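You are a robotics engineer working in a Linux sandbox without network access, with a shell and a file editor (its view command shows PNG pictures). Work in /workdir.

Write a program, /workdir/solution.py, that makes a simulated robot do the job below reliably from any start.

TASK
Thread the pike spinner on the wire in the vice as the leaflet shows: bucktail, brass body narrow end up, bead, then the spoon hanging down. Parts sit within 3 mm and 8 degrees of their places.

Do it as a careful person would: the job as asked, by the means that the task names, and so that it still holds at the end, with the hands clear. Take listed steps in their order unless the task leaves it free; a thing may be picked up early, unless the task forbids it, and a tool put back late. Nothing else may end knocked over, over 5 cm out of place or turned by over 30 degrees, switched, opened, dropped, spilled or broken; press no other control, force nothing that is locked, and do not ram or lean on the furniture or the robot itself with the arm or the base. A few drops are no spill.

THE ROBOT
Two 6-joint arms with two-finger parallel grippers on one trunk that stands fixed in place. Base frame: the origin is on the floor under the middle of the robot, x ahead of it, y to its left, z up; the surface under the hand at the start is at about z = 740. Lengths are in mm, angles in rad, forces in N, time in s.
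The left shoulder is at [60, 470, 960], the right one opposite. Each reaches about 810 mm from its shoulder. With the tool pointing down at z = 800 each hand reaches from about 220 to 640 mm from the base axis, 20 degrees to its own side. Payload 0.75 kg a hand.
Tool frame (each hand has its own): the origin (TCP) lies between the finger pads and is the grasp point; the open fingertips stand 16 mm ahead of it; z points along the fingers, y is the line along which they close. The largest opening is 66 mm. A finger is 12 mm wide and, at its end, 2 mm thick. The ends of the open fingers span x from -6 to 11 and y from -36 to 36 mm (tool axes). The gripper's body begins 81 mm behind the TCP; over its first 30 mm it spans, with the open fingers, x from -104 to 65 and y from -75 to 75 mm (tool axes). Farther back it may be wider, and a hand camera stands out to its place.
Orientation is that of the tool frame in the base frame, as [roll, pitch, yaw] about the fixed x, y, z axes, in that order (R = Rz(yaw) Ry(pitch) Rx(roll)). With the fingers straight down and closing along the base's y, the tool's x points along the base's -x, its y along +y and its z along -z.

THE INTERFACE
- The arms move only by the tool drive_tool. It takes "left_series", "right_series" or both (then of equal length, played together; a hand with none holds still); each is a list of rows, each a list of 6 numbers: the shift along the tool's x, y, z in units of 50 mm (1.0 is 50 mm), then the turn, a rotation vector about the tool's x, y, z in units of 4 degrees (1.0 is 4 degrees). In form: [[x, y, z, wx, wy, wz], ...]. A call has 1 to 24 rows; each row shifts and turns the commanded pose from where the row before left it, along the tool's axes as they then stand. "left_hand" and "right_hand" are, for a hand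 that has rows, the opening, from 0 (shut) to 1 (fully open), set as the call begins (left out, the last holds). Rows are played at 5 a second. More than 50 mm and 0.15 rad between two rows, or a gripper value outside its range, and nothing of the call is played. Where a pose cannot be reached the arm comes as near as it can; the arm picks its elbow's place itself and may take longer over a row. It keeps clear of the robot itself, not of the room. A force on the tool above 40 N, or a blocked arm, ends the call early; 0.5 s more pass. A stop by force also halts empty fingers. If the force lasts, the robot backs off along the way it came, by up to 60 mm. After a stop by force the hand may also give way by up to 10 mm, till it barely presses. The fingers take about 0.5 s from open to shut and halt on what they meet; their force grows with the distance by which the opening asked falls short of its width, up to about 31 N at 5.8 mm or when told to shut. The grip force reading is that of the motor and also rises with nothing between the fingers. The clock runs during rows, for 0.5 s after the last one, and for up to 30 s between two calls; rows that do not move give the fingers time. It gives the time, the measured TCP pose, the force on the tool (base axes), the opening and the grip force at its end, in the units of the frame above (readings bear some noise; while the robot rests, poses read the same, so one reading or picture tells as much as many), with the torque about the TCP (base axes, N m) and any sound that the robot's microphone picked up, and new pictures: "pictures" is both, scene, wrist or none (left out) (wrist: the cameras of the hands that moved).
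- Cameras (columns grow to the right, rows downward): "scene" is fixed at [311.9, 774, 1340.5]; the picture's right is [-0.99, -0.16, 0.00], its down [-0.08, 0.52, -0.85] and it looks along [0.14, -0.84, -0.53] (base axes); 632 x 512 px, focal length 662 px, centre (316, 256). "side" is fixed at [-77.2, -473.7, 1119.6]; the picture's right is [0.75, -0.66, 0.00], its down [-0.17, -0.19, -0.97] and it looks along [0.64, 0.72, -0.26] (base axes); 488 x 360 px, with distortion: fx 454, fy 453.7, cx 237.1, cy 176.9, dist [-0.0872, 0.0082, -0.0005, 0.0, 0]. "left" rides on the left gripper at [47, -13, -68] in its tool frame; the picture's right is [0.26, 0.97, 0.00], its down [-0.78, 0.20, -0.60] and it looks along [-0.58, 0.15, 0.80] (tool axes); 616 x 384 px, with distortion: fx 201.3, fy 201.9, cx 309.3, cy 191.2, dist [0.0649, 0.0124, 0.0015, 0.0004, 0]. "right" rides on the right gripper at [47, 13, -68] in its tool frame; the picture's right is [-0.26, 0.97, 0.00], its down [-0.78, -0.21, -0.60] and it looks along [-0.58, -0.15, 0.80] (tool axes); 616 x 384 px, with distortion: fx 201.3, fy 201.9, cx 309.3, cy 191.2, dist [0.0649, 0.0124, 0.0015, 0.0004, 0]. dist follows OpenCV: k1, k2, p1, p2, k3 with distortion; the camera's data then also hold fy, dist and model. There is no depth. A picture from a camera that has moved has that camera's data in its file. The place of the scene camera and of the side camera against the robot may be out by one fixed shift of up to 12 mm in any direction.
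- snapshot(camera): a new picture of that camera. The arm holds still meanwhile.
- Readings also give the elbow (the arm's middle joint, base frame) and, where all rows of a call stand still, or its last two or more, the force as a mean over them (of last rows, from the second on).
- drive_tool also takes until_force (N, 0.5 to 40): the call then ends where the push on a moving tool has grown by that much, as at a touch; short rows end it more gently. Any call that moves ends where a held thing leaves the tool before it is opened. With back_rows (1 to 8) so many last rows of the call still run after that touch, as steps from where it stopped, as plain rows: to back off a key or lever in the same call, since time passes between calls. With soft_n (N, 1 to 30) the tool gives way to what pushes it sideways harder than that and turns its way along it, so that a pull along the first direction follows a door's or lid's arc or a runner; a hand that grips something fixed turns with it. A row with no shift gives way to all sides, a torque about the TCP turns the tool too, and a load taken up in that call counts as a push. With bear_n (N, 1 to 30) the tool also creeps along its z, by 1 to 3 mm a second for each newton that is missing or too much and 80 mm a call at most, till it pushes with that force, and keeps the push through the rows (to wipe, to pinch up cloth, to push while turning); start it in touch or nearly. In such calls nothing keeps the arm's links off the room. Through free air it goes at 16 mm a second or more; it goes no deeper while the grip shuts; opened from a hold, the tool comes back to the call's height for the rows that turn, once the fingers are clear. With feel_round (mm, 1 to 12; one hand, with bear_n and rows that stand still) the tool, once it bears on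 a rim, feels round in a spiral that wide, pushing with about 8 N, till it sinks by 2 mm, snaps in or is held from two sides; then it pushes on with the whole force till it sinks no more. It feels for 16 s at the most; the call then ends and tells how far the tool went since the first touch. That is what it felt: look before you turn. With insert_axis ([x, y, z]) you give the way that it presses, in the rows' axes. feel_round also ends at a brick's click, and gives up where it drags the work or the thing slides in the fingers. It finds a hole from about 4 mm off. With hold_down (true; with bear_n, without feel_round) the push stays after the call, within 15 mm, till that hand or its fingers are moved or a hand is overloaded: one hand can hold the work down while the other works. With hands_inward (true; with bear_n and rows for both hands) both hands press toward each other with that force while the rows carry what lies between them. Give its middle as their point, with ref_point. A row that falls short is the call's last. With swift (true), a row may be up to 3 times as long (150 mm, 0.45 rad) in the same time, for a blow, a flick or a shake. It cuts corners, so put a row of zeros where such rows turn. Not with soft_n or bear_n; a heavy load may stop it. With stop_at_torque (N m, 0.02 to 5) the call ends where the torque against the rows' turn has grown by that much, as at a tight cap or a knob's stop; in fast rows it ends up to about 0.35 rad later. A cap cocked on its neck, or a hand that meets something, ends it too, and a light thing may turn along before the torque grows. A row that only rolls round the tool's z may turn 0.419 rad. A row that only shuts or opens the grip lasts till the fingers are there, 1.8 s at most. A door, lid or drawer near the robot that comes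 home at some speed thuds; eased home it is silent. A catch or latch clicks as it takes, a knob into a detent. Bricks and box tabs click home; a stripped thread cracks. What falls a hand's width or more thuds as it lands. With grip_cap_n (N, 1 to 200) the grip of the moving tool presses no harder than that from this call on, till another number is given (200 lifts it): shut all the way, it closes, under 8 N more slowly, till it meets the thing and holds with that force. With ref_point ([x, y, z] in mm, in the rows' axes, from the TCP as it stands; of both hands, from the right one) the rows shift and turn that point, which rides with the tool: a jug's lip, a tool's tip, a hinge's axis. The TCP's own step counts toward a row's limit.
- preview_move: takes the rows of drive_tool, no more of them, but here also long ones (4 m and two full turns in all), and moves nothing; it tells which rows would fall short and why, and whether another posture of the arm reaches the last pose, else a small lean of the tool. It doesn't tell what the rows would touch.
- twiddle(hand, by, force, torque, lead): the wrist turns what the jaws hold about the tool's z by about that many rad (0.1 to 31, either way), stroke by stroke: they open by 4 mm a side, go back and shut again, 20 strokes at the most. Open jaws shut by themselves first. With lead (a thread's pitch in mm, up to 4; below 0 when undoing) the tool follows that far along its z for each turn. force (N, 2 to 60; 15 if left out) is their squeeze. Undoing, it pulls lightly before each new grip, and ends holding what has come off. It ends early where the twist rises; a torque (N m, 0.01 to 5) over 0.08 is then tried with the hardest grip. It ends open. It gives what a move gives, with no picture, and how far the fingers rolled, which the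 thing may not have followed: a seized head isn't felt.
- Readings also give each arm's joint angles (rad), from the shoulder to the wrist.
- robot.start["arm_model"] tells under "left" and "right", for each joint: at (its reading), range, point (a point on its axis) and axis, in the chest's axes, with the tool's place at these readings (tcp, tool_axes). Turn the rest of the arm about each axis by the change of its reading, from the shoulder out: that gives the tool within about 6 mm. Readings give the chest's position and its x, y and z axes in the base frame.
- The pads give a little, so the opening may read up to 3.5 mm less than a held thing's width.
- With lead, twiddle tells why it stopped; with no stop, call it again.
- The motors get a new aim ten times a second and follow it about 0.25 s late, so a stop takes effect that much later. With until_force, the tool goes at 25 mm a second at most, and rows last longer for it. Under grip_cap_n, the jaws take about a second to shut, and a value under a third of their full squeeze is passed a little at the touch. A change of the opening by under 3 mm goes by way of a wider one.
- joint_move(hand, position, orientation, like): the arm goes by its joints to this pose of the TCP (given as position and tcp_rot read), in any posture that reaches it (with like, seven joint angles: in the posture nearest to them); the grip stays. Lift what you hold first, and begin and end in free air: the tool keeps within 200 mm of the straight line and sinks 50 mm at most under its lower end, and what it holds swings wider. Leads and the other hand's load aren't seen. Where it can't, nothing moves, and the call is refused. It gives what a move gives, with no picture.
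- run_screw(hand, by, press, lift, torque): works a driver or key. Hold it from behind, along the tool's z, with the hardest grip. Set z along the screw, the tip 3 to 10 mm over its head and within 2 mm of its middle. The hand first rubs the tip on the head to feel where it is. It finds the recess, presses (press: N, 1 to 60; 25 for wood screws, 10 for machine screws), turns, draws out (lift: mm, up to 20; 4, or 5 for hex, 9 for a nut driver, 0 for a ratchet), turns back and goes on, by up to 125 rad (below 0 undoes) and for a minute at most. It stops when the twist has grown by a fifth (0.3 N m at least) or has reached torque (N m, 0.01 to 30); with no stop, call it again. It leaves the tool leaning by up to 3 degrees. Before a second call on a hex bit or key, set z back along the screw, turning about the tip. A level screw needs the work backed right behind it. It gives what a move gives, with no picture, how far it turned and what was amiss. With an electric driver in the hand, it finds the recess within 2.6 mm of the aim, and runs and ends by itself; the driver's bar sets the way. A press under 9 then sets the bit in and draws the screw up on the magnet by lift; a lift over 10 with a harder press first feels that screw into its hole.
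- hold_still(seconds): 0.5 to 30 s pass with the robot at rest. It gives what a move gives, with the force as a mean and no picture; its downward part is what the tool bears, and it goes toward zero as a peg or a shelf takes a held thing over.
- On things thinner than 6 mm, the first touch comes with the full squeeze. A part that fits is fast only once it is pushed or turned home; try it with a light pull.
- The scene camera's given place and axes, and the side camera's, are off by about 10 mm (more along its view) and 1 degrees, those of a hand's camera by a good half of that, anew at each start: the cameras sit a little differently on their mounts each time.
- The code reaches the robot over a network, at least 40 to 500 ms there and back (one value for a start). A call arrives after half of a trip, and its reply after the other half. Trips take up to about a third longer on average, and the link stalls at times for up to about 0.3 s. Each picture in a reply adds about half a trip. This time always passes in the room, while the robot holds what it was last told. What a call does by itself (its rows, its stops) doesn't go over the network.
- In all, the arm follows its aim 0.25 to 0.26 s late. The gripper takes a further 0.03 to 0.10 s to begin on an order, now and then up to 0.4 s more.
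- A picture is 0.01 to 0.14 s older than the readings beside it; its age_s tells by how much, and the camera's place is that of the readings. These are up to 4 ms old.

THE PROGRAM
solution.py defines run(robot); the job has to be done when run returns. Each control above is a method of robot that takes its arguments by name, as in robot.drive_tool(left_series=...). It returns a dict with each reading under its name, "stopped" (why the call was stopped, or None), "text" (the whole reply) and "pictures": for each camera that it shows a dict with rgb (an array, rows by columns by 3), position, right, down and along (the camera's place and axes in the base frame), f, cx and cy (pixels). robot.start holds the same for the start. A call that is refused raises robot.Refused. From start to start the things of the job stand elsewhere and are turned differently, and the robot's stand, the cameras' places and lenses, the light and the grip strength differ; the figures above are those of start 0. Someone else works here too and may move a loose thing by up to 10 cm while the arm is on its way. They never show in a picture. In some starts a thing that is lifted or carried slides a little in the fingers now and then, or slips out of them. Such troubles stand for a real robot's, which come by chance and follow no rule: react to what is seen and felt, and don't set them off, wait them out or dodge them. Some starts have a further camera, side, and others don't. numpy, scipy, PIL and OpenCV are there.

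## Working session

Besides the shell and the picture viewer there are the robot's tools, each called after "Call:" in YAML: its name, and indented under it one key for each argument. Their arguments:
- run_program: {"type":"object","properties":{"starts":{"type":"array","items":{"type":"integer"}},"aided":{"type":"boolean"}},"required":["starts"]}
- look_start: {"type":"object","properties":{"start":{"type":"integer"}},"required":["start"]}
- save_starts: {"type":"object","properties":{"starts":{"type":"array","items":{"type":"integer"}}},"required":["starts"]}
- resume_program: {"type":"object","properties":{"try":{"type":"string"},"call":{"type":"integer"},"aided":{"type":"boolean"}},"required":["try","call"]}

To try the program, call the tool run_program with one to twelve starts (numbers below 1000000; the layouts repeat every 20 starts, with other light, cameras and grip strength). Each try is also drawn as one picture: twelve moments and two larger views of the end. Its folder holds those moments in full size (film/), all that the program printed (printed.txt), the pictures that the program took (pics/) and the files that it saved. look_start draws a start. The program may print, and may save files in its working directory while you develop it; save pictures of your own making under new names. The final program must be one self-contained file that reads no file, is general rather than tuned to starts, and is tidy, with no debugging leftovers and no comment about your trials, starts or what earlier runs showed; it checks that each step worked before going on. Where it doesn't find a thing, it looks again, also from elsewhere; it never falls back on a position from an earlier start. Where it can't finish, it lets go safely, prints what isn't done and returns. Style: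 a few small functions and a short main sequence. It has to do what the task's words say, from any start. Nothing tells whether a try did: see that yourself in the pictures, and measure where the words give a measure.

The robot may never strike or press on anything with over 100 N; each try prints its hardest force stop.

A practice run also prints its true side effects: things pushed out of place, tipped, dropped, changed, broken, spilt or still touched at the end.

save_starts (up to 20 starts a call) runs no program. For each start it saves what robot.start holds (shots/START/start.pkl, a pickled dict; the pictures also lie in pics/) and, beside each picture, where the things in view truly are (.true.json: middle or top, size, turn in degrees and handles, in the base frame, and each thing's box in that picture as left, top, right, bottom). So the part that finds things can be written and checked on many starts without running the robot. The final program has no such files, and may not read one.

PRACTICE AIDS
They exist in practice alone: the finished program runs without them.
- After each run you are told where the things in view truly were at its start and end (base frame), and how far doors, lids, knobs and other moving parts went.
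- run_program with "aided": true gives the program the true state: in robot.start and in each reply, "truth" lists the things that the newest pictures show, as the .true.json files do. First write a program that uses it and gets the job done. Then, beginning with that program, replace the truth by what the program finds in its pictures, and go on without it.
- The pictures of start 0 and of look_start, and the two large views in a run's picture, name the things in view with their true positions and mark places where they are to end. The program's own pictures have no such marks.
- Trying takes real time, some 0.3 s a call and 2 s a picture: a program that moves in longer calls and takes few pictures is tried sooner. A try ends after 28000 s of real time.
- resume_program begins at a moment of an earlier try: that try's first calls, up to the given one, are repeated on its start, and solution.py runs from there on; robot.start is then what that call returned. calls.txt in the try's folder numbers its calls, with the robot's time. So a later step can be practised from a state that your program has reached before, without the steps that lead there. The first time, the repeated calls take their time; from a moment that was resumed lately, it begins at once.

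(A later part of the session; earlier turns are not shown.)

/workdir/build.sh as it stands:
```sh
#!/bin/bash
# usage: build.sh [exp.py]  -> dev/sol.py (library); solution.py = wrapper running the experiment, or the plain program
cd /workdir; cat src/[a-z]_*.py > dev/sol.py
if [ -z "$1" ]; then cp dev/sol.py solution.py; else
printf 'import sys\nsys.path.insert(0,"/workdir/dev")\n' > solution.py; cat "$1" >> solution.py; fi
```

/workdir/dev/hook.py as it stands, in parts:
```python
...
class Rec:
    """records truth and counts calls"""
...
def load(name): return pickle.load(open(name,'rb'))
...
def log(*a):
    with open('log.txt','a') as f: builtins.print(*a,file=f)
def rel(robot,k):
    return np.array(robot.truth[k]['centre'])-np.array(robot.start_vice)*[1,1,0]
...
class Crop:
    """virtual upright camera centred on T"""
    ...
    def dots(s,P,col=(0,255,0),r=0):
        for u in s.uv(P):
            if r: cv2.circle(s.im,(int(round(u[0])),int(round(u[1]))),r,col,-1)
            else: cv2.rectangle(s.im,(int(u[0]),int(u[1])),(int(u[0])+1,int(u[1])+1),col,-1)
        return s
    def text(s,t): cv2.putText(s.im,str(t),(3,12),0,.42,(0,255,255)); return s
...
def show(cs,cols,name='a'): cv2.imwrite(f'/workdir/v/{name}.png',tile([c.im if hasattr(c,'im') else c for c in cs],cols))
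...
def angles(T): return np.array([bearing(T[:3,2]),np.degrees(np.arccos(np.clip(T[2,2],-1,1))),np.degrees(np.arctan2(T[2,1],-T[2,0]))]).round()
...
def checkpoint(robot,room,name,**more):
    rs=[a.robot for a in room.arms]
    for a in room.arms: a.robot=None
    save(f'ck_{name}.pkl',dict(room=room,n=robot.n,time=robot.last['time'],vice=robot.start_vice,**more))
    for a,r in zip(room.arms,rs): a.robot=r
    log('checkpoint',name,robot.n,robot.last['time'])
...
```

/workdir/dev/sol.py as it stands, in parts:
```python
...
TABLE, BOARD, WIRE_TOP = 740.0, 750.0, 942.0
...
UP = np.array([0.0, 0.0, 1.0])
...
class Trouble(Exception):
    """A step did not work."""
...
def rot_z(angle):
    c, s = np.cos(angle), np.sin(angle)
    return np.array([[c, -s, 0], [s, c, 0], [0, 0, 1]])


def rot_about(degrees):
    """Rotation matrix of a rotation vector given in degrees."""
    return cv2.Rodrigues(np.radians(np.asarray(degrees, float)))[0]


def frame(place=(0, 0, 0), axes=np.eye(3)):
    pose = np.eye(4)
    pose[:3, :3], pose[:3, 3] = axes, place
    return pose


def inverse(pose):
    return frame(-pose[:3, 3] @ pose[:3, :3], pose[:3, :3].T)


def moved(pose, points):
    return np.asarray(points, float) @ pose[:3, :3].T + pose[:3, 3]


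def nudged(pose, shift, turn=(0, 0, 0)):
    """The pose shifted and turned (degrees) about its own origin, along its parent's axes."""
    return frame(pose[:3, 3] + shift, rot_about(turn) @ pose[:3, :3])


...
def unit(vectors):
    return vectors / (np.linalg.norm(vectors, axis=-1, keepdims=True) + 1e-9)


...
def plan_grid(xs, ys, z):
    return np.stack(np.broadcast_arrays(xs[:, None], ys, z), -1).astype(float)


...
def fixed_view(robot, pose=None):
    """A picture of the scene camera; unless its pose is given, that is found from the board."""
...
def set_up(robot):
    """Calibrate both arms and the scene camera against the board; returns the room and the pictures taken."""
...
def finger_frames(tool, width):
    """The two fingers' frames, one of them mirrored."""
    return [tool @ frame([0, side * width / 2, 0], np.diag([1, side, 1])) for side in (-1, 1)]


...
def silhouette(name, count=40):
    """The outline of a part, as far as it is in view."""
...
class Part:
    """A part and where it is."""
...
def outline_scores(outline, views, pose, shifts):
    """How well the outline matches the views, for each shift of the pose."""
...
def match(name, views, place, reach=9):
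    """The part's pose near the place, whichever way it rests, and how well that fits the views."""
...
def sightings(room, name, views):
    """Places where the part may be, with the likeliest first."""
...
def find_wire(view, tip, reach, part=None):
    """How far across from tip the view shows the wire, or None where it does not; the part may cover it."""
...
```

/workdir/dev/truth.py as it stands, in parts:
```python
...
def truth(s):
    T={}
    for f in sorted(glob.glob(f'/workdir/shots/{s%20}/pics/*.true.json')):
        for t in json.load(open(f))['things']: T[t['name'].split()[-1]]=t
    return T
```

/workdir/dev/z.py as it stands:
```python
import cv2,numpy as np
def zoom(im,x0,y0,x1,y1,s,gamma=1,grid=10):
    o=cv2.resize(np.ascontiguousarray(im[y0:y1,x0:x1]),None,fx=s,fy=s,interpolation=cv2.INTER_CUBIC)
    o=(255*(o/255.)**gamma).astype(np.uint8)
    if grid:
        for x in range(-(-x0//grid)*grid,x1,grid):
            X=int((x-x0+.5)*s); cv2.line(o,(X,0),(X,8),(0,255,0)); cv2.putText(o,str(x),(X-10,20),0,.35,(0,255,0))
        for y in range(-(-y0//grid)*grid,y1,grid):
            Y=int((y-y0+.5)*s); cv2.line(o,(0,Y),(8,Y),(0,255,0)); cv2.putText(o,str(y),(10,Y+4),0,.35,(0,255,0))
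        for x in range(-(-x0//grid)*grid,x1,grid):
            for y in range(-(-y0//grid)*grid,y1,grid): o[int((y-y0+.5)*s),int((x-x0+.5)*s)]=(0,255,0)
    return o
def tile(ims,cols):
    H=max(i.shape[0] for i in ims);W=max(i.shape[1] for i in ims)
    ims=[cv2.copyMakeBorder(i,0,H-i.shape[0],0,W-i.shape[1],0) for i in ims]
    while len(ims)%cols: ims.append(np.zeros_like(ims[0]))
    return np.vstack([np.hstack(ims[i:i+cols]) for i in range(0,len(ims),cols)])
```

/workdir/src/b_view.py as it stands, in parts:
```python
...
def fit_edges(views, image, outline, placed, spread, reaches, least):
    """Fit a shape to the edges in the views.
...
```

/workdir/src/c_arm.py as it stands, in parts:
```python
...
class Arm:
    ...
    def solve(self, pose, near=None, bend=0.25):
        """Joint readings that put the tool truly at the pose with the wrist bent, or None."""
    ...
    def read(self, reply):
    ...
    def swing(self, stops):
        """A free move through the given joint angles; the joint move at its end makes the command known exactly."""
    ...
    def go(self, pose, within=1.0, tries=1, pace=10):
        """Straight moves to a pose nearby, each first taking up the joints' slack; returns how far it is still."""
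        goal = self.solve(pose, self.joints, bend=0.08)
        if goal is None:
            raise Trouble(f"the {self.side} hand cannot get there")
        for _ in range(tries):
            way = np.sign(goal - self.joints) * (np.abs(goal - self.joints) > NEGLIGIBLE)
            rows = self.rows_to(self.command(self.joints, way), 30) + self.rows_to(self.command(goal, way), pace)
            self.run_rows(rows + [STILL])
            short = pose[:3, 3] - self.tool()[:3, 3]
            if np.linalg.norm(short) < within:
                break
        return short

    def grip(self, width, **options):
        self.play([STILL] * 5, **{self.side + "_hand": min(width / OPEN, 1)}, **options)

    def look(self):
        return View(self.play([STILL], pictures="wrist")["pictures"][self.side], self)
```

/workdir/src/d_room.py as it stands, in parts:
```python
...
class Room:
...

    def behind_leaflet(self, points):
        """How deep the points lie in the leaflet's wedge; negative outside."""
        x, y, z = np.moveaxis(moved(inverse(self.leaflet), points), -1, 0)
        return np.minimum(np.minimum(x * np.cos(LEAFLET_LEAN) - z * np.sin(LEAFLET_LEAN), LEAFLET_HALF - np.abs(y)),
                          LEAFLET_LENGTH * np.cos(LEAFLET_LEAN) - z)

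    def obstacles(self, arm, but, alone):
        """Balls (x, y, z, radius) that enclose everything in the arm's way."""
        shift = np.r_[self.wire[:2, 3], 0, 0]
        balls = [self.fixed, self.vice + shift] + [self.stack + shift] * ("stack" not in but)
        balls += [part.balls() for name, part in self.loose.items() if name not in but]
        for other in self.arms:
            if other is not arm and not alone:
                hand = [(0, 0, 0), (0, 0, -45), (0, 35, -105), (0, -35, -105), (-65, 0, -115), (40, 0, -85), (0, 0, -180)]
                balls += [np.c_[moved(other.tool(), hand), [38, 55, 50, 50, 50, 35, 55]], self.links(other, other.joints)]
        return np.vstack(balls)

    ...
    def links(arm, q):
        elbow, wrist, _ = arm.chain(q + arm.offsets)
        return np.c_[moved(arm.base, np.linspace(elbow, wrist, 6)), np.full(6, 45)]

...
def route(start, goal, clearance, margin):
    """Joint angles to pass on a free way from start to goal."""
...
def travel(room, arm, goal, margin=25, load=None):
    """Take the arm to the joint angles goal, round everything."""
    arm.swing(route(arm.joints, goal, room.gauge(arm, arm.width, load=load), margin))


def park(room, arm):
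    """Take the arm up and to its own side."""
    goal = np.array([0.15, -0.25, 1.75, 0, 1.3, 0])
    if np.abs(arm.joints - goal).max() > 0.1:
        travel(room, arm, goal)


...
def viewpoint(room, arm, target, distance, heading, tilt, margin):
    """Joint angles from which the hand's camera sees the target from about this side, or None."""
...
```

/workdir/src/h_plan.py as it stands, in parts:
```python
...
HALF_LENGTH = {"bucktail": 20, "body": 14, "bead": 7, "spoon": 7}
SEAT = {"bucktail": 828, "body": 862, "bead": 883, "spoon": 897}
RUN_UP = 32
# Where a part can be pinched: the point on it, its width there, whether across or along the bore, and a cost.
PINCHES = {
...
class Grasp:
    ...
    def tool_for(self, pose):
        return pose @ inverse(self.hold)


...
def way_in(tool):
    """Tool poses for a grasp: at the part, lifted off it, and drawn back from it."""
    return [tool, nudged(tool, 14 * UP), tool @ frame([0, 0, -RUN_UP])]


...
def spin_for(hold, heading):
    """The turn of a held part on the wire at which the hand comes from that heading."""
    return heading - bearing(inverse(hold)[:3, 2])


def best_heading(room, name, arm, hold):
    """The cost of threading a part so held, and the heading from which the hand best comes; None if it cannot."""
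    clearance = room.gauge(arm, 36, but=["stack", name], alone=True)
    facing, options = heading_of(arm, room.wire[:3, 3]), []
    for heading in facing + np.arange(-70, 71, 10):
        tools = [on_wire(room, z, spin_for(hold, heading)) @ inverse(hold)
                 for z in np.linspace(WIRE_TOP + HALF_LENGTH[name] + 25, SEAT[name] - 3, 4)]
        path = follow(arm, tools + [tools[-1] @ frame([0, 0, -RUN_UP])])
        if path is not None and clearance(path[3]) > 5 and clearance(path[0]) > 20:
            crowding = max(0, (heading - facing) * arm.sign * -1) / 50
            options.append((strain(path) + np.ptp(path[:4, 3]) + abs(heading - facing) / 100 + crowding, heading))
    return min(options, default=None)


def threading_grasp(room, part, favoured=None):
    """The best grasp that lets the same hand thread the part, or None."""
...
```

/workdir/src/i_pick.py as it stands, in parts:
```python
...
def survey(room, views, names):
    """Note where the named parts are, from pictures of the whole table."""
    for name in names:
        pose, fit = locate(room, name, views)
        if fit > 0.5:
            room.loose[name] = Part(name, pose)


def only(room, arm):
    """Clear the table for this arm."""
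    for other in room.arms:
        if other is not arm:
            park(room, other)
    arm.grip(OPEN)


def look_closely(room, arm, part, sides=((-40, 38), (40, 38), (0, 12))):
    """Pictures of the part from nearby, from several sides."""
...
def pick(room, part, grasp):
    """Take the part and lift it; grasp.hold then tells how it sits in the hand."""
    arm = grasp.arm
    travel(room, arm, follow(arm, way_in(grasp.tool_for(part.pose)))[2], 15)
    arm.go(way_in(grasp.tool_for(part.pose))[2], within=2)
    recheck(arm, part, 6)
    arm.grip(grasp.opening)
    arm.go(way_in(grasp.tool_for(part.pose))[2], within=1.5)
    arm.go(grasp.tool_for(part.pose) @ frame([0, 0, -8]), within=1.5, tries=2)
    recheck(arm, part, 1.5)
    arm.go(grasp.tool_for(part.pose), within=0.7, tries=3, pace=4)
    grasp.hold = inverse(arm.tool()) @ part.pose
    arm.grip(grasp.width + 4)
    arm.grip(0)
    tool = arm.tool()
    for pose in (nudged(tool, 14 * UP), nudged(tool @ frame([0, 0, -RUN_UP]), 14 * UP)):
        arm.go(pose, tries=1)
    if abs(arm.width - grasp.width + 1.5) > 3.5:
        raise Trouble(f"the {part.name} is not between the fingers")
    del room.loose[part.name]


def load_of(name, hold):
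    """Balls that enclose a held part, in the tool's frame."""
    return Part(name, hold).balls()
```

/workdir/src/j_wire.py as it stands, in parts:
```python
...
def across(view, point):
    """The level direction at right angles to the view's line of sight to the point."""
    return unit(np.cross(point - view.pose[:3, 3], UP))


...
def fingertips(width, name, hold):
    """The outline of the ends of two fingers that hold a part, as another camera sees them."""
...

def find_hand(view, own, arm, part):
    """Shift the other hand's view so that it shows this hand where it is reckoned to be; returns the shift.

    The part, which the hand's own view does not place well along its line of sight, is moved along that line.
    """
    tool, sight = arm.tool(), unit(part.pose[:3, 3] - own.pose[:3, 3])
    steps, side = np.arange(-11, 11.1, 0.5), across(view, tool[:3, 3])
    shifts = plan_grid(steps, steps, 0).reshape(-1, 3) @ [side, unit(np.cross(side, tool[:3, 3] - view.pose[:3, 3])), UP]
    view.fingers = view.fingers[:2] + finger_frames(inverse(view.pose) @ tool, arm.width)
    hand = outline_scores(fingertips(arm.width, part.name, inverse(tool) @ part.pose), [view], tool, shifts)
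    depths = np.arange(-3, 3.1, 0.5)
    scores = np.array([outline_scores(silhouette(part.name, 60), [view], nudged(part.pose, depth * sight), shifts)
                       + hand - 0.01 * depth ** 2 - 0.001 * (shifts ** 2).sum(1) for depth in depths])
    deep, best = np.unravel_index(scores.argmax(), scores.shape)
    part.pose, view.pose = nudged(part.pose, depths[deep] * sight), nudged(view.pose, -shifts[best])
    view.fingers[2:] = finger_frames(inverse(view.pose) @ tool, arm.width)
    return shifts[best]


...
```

View /workdir/v/a.png

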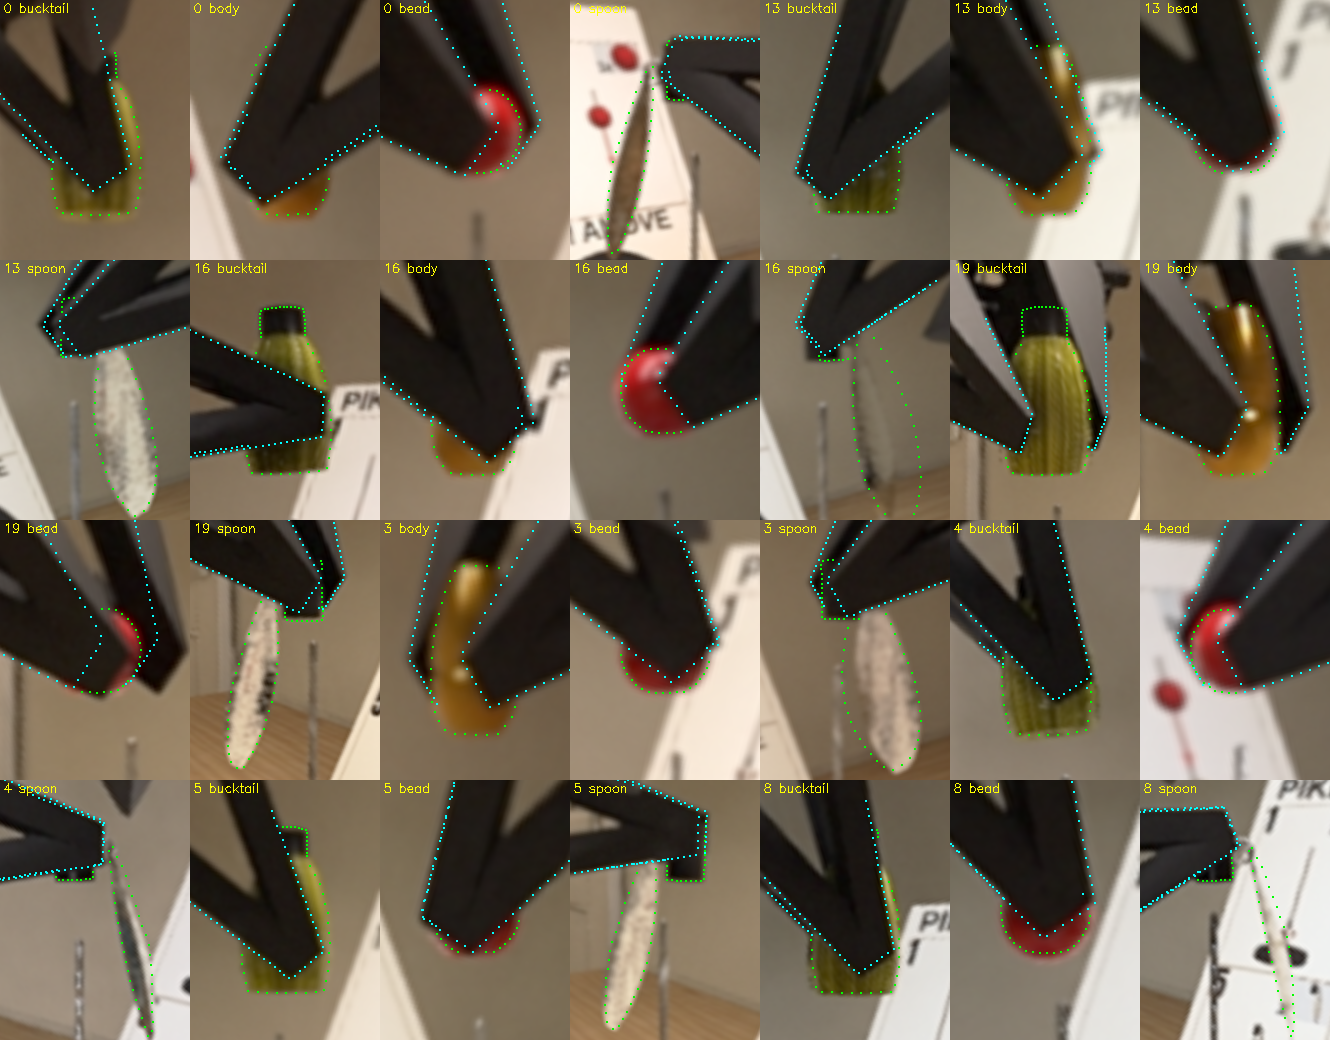

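```bash
cd /workdir && python3 - <<'E'
s=open('src/j_wire.py').read()
a=s.index('def find_hand')
s=s[:a]+'''def find_hand(view, arm, name, hold):
    """Shift the other hand's view so that it shows this hand where it is reckoned to be; returns the shift."""
    tool, steps = arm.tool(), np.arange(-11, 11.1, 0.5)
    side = across(view, tool[:3, 3])
    shifts = plan_grid(steps, steps, 0).reshape(-1, 3) @ [side, unit(np.cross(side, tool[:3, 3] - view.pose[:3, 3])), UP]
    scores = outline_scores(fingertips(arm.width, name, hold), [view], tool, shifts)
    shift = shifts[(scores - 0.001 * (shifts ** 2).sum(1)).argmax()]
    view.pose = nudged(view.pose, -shift)
    view.fingers = view.fingers + finger_frames(inverse(view.pose) @ tool, arm.width)
    return shift


def fit_hold(name, views, tool, hold):
    """How the part sits in the hand, from the hand's own view and maybe the other hand's; and how well that fits."""
    steps = np.arange(-7, 7.1, 0.7)
    sight = unit(hold[:3, 3] - moved(inverse(tool), views[0].pose[:3, 3]))
    slides = np.outer(steps, unit(np.cross(sight, [0, 1, 0])))
    tilts = range(-16, 17, 4) if len(views) > 1 and name != "bead" else [0]
    options, outline = [], silhouette(name)
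    for depth, tilt, roll in product(range(-5, 6), tilts, range(-30, 31, 10) if name == "spoon" else [0]):
        guess = nudged(hold, depth * sight * [1, 0, 1] - [0, hold[1, 3], 0], [0, tilt, 0]) @ frame(axes=rot_about([0, 0, roll]))
        scores = outline_scores(outline, views, tool @ guess, slides @ tool[:3, :3].T) - 0.002 * steps ** 2
        options.append((scores.max() - 0.004 * depth ** 2 - (tilt / 60) ** 2 - (roll / 150) ** 2, nudged(guess, slides[scores.argmax()])))
    pose = tool @ max(options, key=lambda option: option[0])[1]

    def placed(x, view):
        return inverse(view.pose) @ nudged(pose, x[:3] + x[6] * UP * views.index(view), x[3:6])

    spread = np.repeat([0.5, 0.01 if name == "bead" else 2, 0.5], [3, 3, 1])
    x, shares = fit_edges(views, "rgb", silhouette(name, 60), placed, spread, (3, 2, 2), 3)
    return inverse(tool) @ nudged(pose, x[:3], x[3:6]), shares
'''
open('src/j_wire.py','w').write(s)
E
./build.sh >/dev/null; cat > dev/t9.py <<'E'
from hook import *
import sys
cs=[]
class A: pass
for s in sys.argv[1:]:
    for d in load(f'/workdir/runs/016_start{s}/hover.pkl'):
        k=d['k']; hold=d['hold'].copy(); T=d['tool']
        a,b=d['views']; arm=A(); arm.tool=lambda:d['tool']; arm.width=d['width']
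        for v in(a,b): v.fingers=finger_frames(*v.fingers[0])
        t=time.time(); h1,q1=fit_hold(k,[a],T,hold)
        sh=find_hand(b,arm,k,h1)
        h2,q=fit_hold(k,[a,b],T,h1); p2=T@h2
        print(s,k,sh.round(1),q1,q,(h1-hold)[:3,3].round(1),(h2-hold)[:3,3].round(1),angles(p2)[1],round(time.time()-t,1))
        for v in (b,):
            c=Crop(v,moved(p2,[5,0,-15] if k=='spoon' else [0,0,0]),.25 if k in('spoon','bucktail') else .17,(190,260),.7); P,n=silhouette(k)(v,inverse(v.pose)@p2); c.dots(moved(p2,P)); c.text(f"{s} {k}")
            if v is b: c.dots(moved(d['tool'],fingertips(d['width'],k,inverse(d['tool'])@p2)(v,inverse(v.pose)@d['tool'])[0]),(255,255,0))
            cs.append(c)
show(cs,7)
E
cd dev && rm ../v/a.png; python3 t9.py 0 13 16 19 3 4 5 8
```

```text
0 bucktail [ 1.  -0.3 -1.4] [0.9] [0.9  0.75] [-0.4  0.4 -0.2] [-0.3  0.4 -0.2] 1.0 0.6
0 body [1.3 1.5 2. ] [0.78] [0.56 0.95] [ 0.2 -0.3 -0.5] [ 1.5  0.3 -2.8] 2.0 0.5
0 bead [ 0.8 -0.6 -2. ] [0.98] [0.93 0.83] [-0.1 -0.6 -0.2] [-0.5 -0.5  0.4] 0.0 0.1
0 spoon [3.4 2.9 5. ] [0.83] [0.8  0.74] [ 0.3  0.1 -1. ] [ 0.3  0.1 -1.3] 1.0 2.8
13 bucktail [-0.2  0.2  3. ] [0.76] [0.75 0.58] [ 2.2 -0.3 -2.7] [ 2.5 -0.1 -3.1] 2.0 0.6
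13 body [ 0.9 -0.5 -3.5] [0.91] [0.89 0.84] [ 0.5  0.6 -0.5] [ 0.7  0.5 -0.9] 3.0 0.3
13 bead [ 0.   0.  -3.5] [0.83] [0.8 1. ] [ 0.6  0.5 -0.5] [ 0.6  0.5 -0.6] 0.0 0.2
13 spoon [-0.   0.   4.5] [0.93] [0.85 0.76] [ 0.3 -0.  -0.2] [ 0.8  0.1 -1.1] 3.0 3.0
16 bucktail [ 0.3 -0.4  1. ] [0.72] [0.61 0.95] [0.6 0.1 0.1] [ 1.1  0.  -0.8] 3.0 0.7
16 body [ 0.1  0.  -1. ] [0.88] [0.88 1.  ] [0.3 0.3 0.1] [ 0.4  0.3 -0.3] 5.0 0.3
16 bead [ 1.2  0.9 -2. ] [0.88] [0.9  0.94] [-0.4 -3.8 -0.7] [ 0.2 -3.7 -1.8] 0.0 0.1
16 spoon [ 0.  -0.  -0.5] [0.85] [0.9  0.68] [-0.9  0.4 -0.1] [-0.8  0.3 -0. ] 1.0 3.5
19 bucktail [ 0.5 -0.2 -1.5] [0.77] [0.79 0.63] [ 0.6 -0.9 -0. ] [ 0.9 -1.  -0.5] 1.0 0.9
19 body [ 0.9 -0.5 -1.5] [0.89] [0.88 0.83] [ 0.7 -1.5 -0.1] [ 1.4 -1.6 -1.2] 2.0 0.4
19 bead [ 0.4 -0.2 -1.5] [0.62] [0.92 1.  ] [ 1.3  0.2 -2.3] [ 2.8  0.3 -5.3] 0.0 0.2
19 spoon [ 0.4 -0.2 -1.5] [0.78] [0.77 0.78] [1.8 0.2 0.2] [1.7 0.3 0.2] 1.0 2.8
3 body [ 1.6  1.2 -1.5] [0.84] [0.84 0.78] [ 0.3 -0.1 -2.2] [ 0.4 -0.2 -2.1] 4.0 0.3
3 bead [ 0.  0. -1.] [0.95] [0.96 1.  ] [0.6 0.8 1.1] [ 1.4  0.6 -0.3] 0.0 0.1
3 spoon [ 1.2  0.9 -1. ] [0.86] [0.82 0.7 ] [ 0.1 -0.6 -0. ] [ 0.3 -0.6 -0.3] 2.0 3.3
4 bucktail [-1.2  0.1  2.9] [0.9] [0.9  0.53] [ 3.  -0.2  0.7] [ 3.2 -0.2  0.5] 4.0 0.6
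4 bead [ 2.2  2.1 -3.5] [0.87] [0.86 0.9 ] [-0.3  0.5 -0.4] [-1.   0.4  1. ] 0.0 0.1
4 spoon [-0. -0.  6.] [0.88] [0.87 0.77] [0.5 0.4 0. ] [ 1.1  0.2 -1.3] 1.0 3.3
5 bucktail [ 1.8 -1.7 -1. ] [0.88] [0.84 0.77] [ 0.4  0.8 -0.6] [ 0.7  0.7 -0.8] 2.0 0.5
5 bead [-1.9 -1.6  0. ] [0.93] [0.93 1.  ] [ 0.2 -0.7  0.2] [ 0.5 -0.7 -0.6] 0.0 0.1
5 spoon [ 3.1 -1.7  0. ] [0.84] [0.72 0.89] [0.3 0.6 1. ] [0.4 1.1 1.9] 2.0 3.3
8 bucktail [-0.8  0.7  0. ] [0.81] [0.81 0.81] [-0.7 -0.1  1. ] [-0.3 -0.2  0.5] 1.0 1.2
8 bead [-0.7  0.7 -0.5] [0.85] [0.86 1.  ] [ 1.3 -0.1  0.7] [1.  0.  1.2] 0.0 0.1
8 spoon [ 1.2 -0.9  0. ] [0.45] [0.51 0.67] [1.1 0.4 3.1] [ 2.1 -0.2 -0.8] 1.0 3.0
```

View /workdir/v/a.png

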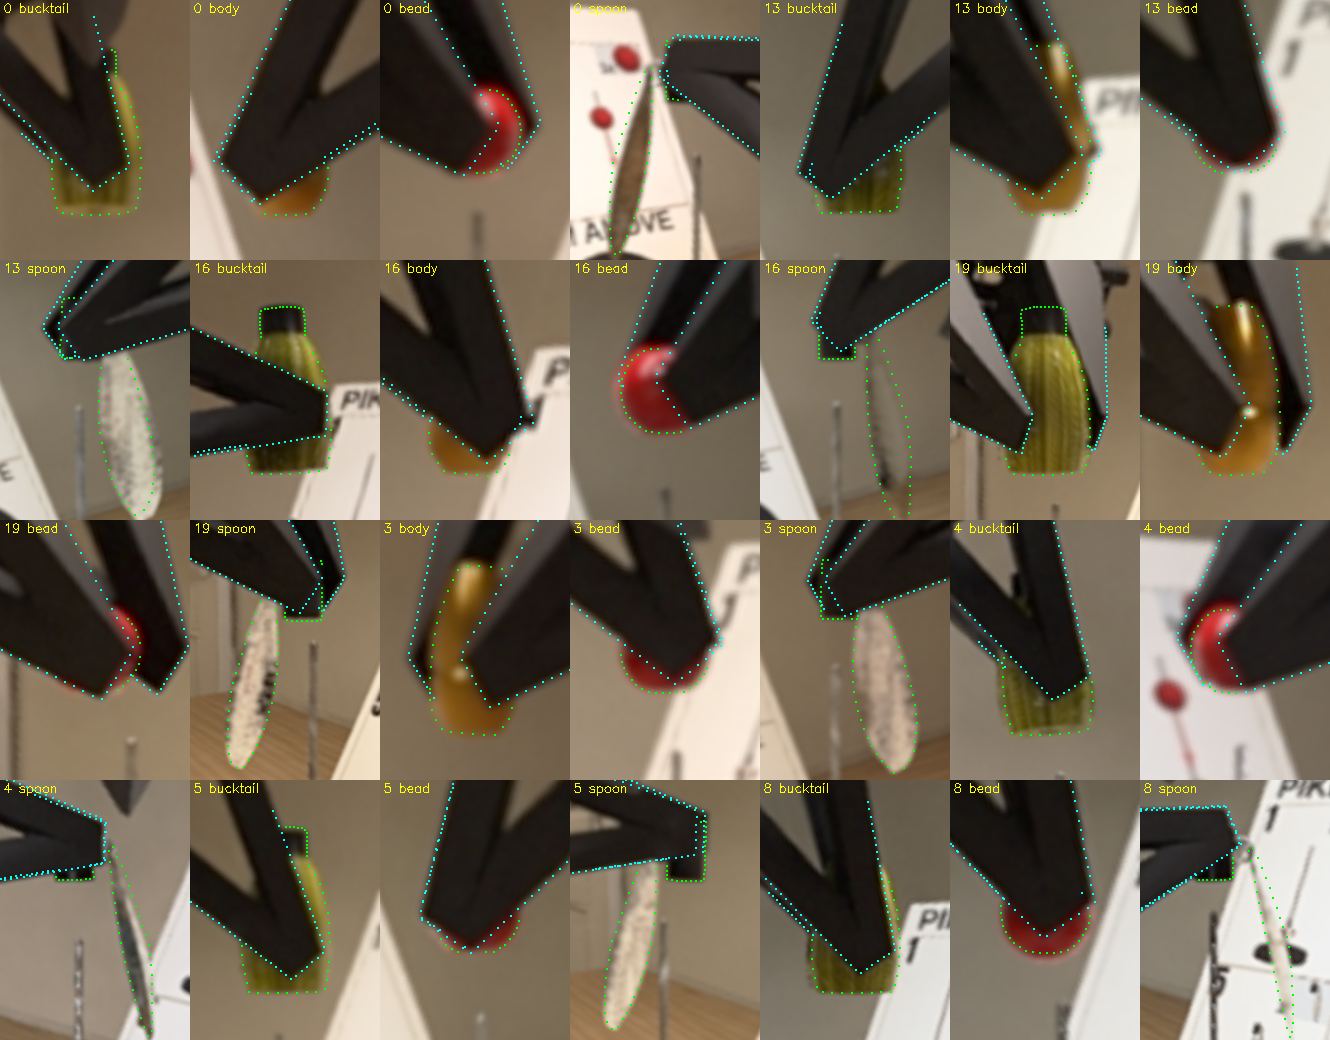

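```bash
cd /workdir && cat > src/k_thread.py <<'E'
# ---------------------------------------------------------------- threading

class Aim:
    """A held part and the wire's tip, both as the holding arm has to reckon with them."""

    def __init__(self, room, name, grasp):
        self.name, self.grasp, self.arm = name, grasp, grasp.arm
        self.tip, self.sightings = room.wire[:3, 3].copy(), {}

    def part(self):
        return Part(self.name, self.arm.tool() @ self.grasp.hold)

    def mouth(self):
        """Where the lower end of the part's bore is, from the wire's tip."""
        return moved(self.part().pose, [0, 0, -HALF_LENGTH[self.name]]) - self.tip

    def tool(self, gap, beside=(0, 0)):
        """The tool pose that holds the part upright, with its lower end so far above the tip."""
        axes = rot_z(np.radians(spin_for(self.grasp.hold, self.grasp.heading)))
        return self.grasp.tool_for(frame(self.tip + [*beside, HALF_LENGTH[self.name] + gap], axes))

    def note_wire(self, view, key):
        """Correct the tip's place by where the view shows the wire; tells whether it does."""
        top = self.tip + min(0, self.mouth()[2]) * UP
        offset = find_wire(view, top, 4 if key in self.sightings else 9, self.part())
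        if offset is not None:
            normal = across(view, top)
            self.sightings[key] = (normal, normal @ top + offset)
            normals, places = map(np.array, zip(*self.sightings.values()))
            self.tip = self.tip + np.linalg.lstsq(normals, places - normals @ self.tip, rcond=0.1)[0]
        return offset is not None

    def note_hold(self, views):
        self.grasp.hold, shares = fit_hold(self.name, views, self.arm.tool(), self.grasp.hold)
        if shares.max() < 0.4:
            raise Trouble(f"the {self.name} does not sit in the fingers as it should")

    def sight_alone(self):
        """See the part and the wire with the holding hand's camera, stepping aside if the part covers the wire."""
        for step in (0, 22, -22, 34, -34):
            self.arm.go(nudged(self.tool(16), step * (self.tool(16) @ self.grasp.hold)[:3, 1]))
            view = self.arm.look()
            if step == 0:
                self.note_hold([view])
            if self.note_wire(view, "own"):
                return
        raise Trouble("the wire is not to be seen")

    def sight(self, watcher):
        """See the part and the wire with both hands' cameras."""
        own, other = self.arm.look(), watcher.look()
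        self.tip[2] = WIRE_TOP - find_hand(other, self.arm, self.name, self.grasp.hold)[2]
        self.note_hold([own, other])
        self.note_wire(own, "own")
        if not self.note_wire(other, "other"):
            raise Trouble("the wire is not to be seen from the side")


def slip_on(aim, watcher, beside):
    """Try to bring the part down over the wire's tip; tells whether the wire is then in its bore."""
    arm = aim.arm
    for _ in range(3):
        arm.go(aim.tool(8, beside))
        if np.linalg.norm(arm.go(aim.tool(3.5, beside), pace=3)[:2]) < 1:
            break
    for gap in (-7, -16):
        if arm.go(aim.tool(gap, beside), pace=2.5)[2] < (-5 if gap < -10 else -6):
            return False
    aim.sight(watcher)
    return aim.mouth()[2] < -10 and np.linalg.norm(aim.mouth()[:2]) < 3


def lower(aim, height):
    """Slide the part down the wire till its origin is at that height, giving way to where the wire guides it."""
    bottom = height - HALF_LENGTH[aim.name] - WIRE_TOP
    for gap in np.linspace(aim.mouth()[2], bottom, int((aim.mouth()[2] - bottom) / 18) + 2)[1:]:
        aim.tip[:2] += 0.4 * aim.mouth()[:2]
        if aim.arm.go(aim.tool(gap), pace=4)[2] < -9:
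            raise Trouble(f"the {aim.name} sticks on the wire")


def let_go(arm, width):
    """Open the fingers and draw them back."""
    tool = arm.tool()
    arm.grip(width + 3)
    arm.grip(width + 22)
    arm.go(tool @ frame([0, 0, -RUN_UP]))


def thread(room, name, grasp):
    """Take the held part over the wire's tip and down to just above its seat."""
    arm, aim = grasp.arm, Aim(room, name, grasp)
    watcher = room.other(arm)
    travel(room, arm, arm.solve(aim.tool(ARRIVAL[name]), bend=0.1), 20, load_of(name, grasp.hold))
    aim.sight_alone()
    arm.go(aim.tool(16))
    post = viewpoint(room, watcher, aim.tip + 5 * UP, 140, grasp.heading + 90 * watcher.sign, 85, 20)
    travel(room, watcher, post, 20)
    aim.sight(watcher)
    for ahead, left in ((0, 0), (0, 0), (1.7, 0), (-1.7, 0), (0, 1.7), (0, -1.7), (3, 0), (-3, 0)):
        arm.go(aim.tool(10))
        aim.sight(watcher)
        if slip_on(aim, watcher, rot_z(np.radians(grasp.heading))[:2, :2] @ [ahead, left]):
            park(room, watcher)
            lower(aim, SEAT[name] + 3)
            return aim
        arm.go(nudged(arm.tool(), (8 - aim.mouth()[2]) * UP), pace=5)
    raise Trouble(f"the {name} does not go on the wire")
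E
python3 - <<'E'
s=open('src/h_plan.py').read()
s=s.replace("RUN_UP = 32\n",'ARRIVAL = {"bucktail": 25, "body": 25, "bead": 25, "spoon": 58}\nRUN_UP = 32\n').replace("HALF_LENGTH[name] + 25,","HALF_LENGTH[name] + ARRIVAL[name],")
open('src/h_plan.py','w').write(s)
s=open('src/d_room.py').read()
s=s.replace("    def behind_leaflet(self","    def other(self, arm):\n        return self.arms[arm is self.arms[0]]\n\n    def behind_leaflet(self")
s=s.replace('''        for other in self.arms:
            if other is not arm and not alone:
                hand = [(0, 0, 0), (0, 0, -45), (0, 35, -105), (0, -35, -105), (-65, 0, -115), (40, 0, -85), (0, 0, -180)]
                balls += [np.c_[moved(other.tool(), hand), [38, 55, 50, 50, 50, 35, 55]], self.links(other, other.joints)]
''','''        if not alone:
            other = self.other(arm)
            hand = [(0, 0, 0), (0, 0, -45), (0, 35, -105), (0, -35, -105), (-65, 0, -115), (40, 0, -85), (0, 0, -180)]
            radii = [12 + 0.4 * other.width, 35 + 0.3 * other.width, 50, 50, 50, 35, 55]
            balls += [np.c_[moved(other.tool(), hand), radii], self.links(other, other.joints)]
''')
s=s.replace('''    arm.swing(route(''','''    if goal is None:
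        raise Trouble(f"the {arm.side} hand cannot get there")
    arm.swing(route(''')
open('src/d_room.py','w').write(s)
s=open('src/i_pick.py').read()
s=s.replace('''    for other in room.arms:
        if other is not arm:
            park(room, other)
''','''    park(room, room.other(arm))
''')
s=s.replace("    arm.go(way_in(grasp.tool_for(part.pose))[2], within=2)\n","")
s=s.replace("arm.go(way_in(grasp.tool_for(part.pose))[2], within=1.5)","arm.go(way_in(grasp.tool_for(part.pose))[2])")
s=s.replace("within=0.7, tries=3, pace=4","within=1, tries=4, pace=4").replace("arm.go(pose, tries=1)","arm.go(pose)")
open('src/i_pick.py','w').write(s)
E
cat > dev/x2.py <<'E'
from hook import *
def run(robot):
    robot=Rec(robot); robot.start_vice=robot.truth['vice']['centre']
    room,views=set_up(robot); names=list(SEAT); survey(room,views,names)
    sg=Aim.sight
    def s2(a,w): sg(a,w); log('    sight',robot.n,'tip',a.tip,'mouth',a.mouth(),'hold',a.grasp.hold[:3,3],'true',rel(robot,a.name))
    Aim.sight=s2
    try:
      for k in names:
        part=room.loose[k]; g=threading_grasp(room,part)
        if g is None: log(k,'no grasp'); return
        arm=g.arm; only(room,arm); V=look_closely(room,arm,part); part.pose,q=match(k,V,part.pose[:3,3])
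        if q<.6:
            log('moved',q); del room.loose[k]; survey(room,V+[fixed_view(robot,room.scene)],[k]); part=room.loose[k]; V=look_closely(room,arm,part); part.pose,q=match(k,V,part.pose[:3,3])
        g=threading_grasp(room,part,arm)
        if g is None or q<.6: log(k,'no grasp',q); return
        arm=g.arm; only(room,arm)
        log(k,arm.side,q,part.pose[:3,3],angles(part.pose),'hold',g.hold[:3,3],g.hold[:3,2]); pick(room,part,g); log('  width',arm.width,'hold',g.hold[:3,3])
        checkpoint(robot,room,k,g=g,k=k)
        aim=thread(room,k,g); arm.look(); log('  lowered',aim.part().pose[:3,3]-aim.tip+[0,0,942],rel(robot,k),robot.last[arm.side+'_ft_force'])
        checkpoint(robot,room,k+'2',g=g,k=k,tip=aim.tip)
        let_go(arm,g.width); arm.look(); log('  released',rel(robot,k),rel(robot,'vice'))
      park(room,arm)
    except Trouble as e: log(k,'TROUBLE',e)
E
./build.sh dev/x2.py
```

```text
(no output)
```

Call:
run_program:
  starts: [0,13,16,19]
  aided: true

```text
start 0: the program ran to its end; ended at 475 s after 263 calls; force stops 0; side effects: spinner blade is still touched; picture: runs/024_start0/film.png
truly, at the start (base frame, mm): yellow bucktail middle [379.0, 71.0, 760.0], turned -82.0 degrees; brass spinner body middle [423.0, -58.0, 764.0], turned 108.0 degrees; red bead middle [569.0, 209.0, 757.0], turned 145.0 degrees; spinner spoon middle [436.0, -15.0, 758.0], turned 155.0 degrees; spinner vice middle [520.0, 50.0, 846.0], turned -90.0 degrees; spinner board middle [520.0, 50.0, 779.0], turned -90.0 degrees
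truly, at the end (base frame, mm): yellow bucktail middle [519.0, 50.0, 832.0], turned -141.0 degrees; brass spinner body middle [520.0, 50.0, 866.0], turned 152.0 degrees; red bead middle [520.0, 50.0, 887.0], turned 152.0 degrees; spinner spoon middle [533.0, 50.0, 941.0], turned 39.0 degrees; spinner vice middle [520.0, 50.0, 846.0], turned -90.0 degrees; spinner board middle [520.0, 50.0, 779.0], turned -90.0 degrees; pike spinner leaflet middle [784.0, 55.0, 873.0], turned -94.0 degrees

start 13: the program ran to its end; ended at 475 s after 254 calls; force stops 0; side effects: spinner bead is still touched; picture: runs/024_start13/film.png
truly, at the start (base frame, mm): yellow bucktail middle [514.0, -72.0, 770.0], turned 14.0 degrees; brass spinner body middle [541.0, 218.0, 754.0], turned -138.0 degrees; red bead middle [452.0, 23.0, 747.0], turned -11.0 degrees; spinner spoon middle [488.0, -251.0, 744.0], turned 59.0 degrees; spinner vice middle [570.0, 0.0, 846.0], turned -90.0 degrees; spinner board middle [570.0, 0.0, 779.0], turned -90.0 degrees
truly, at the end (base frame, mm): yellow bucktail middle [570.0, -1.0, 832.0], turned 42.0 degrees; brass spinner body middle [570.0, -1.0, 866.0], turned -130.0 degrees; red bead middle [572.0, 0.0, 958.0], turned -73.0 degrees; spinner spoon middle [488.0, -251.0, 744.0], turned 59.0 degrees; spinner vice middle [570.0, -1.0, 846.0], turned -90.0 degrees; spinner board middle [570.0, 0.0, 779.0], turned -90.0 degrees; pike spinner leaflet middle [834.0, 18.0, 873.0], turned -81.0 degrees

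start 16: the program ran to its end; ended at 500 s after 272 calls; force stops 0; side effects: none; picture: runs/024_start16/film.png
truly, at the start (base frame, mm): yellow bucktail middle [505.0, 261.0, 750.0], turned -174.0 degrees; brass spinner body middle [575.0, 116.0, 764.0], turned -12.0 degrees; red bead middle [589.0, -218.0, 747.0], turned -11.0 degrees; spinner spoon middle [457.0, -145.0, 751.0], turned -172.0 degrees; spinner vice middle [570.0, 0.0, 846.0], turned -90.0 degrees; spinner board middle [570.0, 0.0, 779.0], turned -90.0 degrees
truly, at the end (base frame, mm): yellow bucktail middle [571.0, -1.0, 832.0], turned -28.0 degrees; brass spinner body middle [570.0, 0.0, 866.0], turned 15.0 degrees; red bead middle [570.0, -1.0, 887.0], turned -1.0 degrees; spinner spoon middle [565.0, -2.0, 880.0], turned -161.0 degrees

start 19: the program ran to its end; ended at 478 s after 265 calls; force stops 0; side effects: none; picture: runs/024_start19/film.png
truly, at the start (base frame, mm): yellow bucktail middle [414.0, 153.0, 770.0], turned 146.0 degrees; brass spinner body middle [451.0, -58.0, 764.0], turned 53.0 degrees; red bead middle [592.0, 318.0, 757.0], turned 7.0 degrees; spinner spoon middle [387.0, -25.0, 744.0], turned -48.0 degrees; spinner vice middle [520.0, 150.0, 846.0], turned -90.0 degrees; spinner board middle [520.0, 150.0, 779.0], turned -90.0 degrees
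truly, at the end (base frame, mm): yellow bucktail middle [521.0, 151.0, 832.0], turned 83.0 degrees; brass spinner body middle [520.0, 151.0, 866.0], turned -9.0 degrees; red bead middle [520.0, 151.0, 887.0], turned -20.0 degrees; spinner spoon middle [518.0, 154.0, 880.0], turned 112.0 degrees; spinner vice middle [520.0, 150.0, 846.0], turned -90.0 degrees
```

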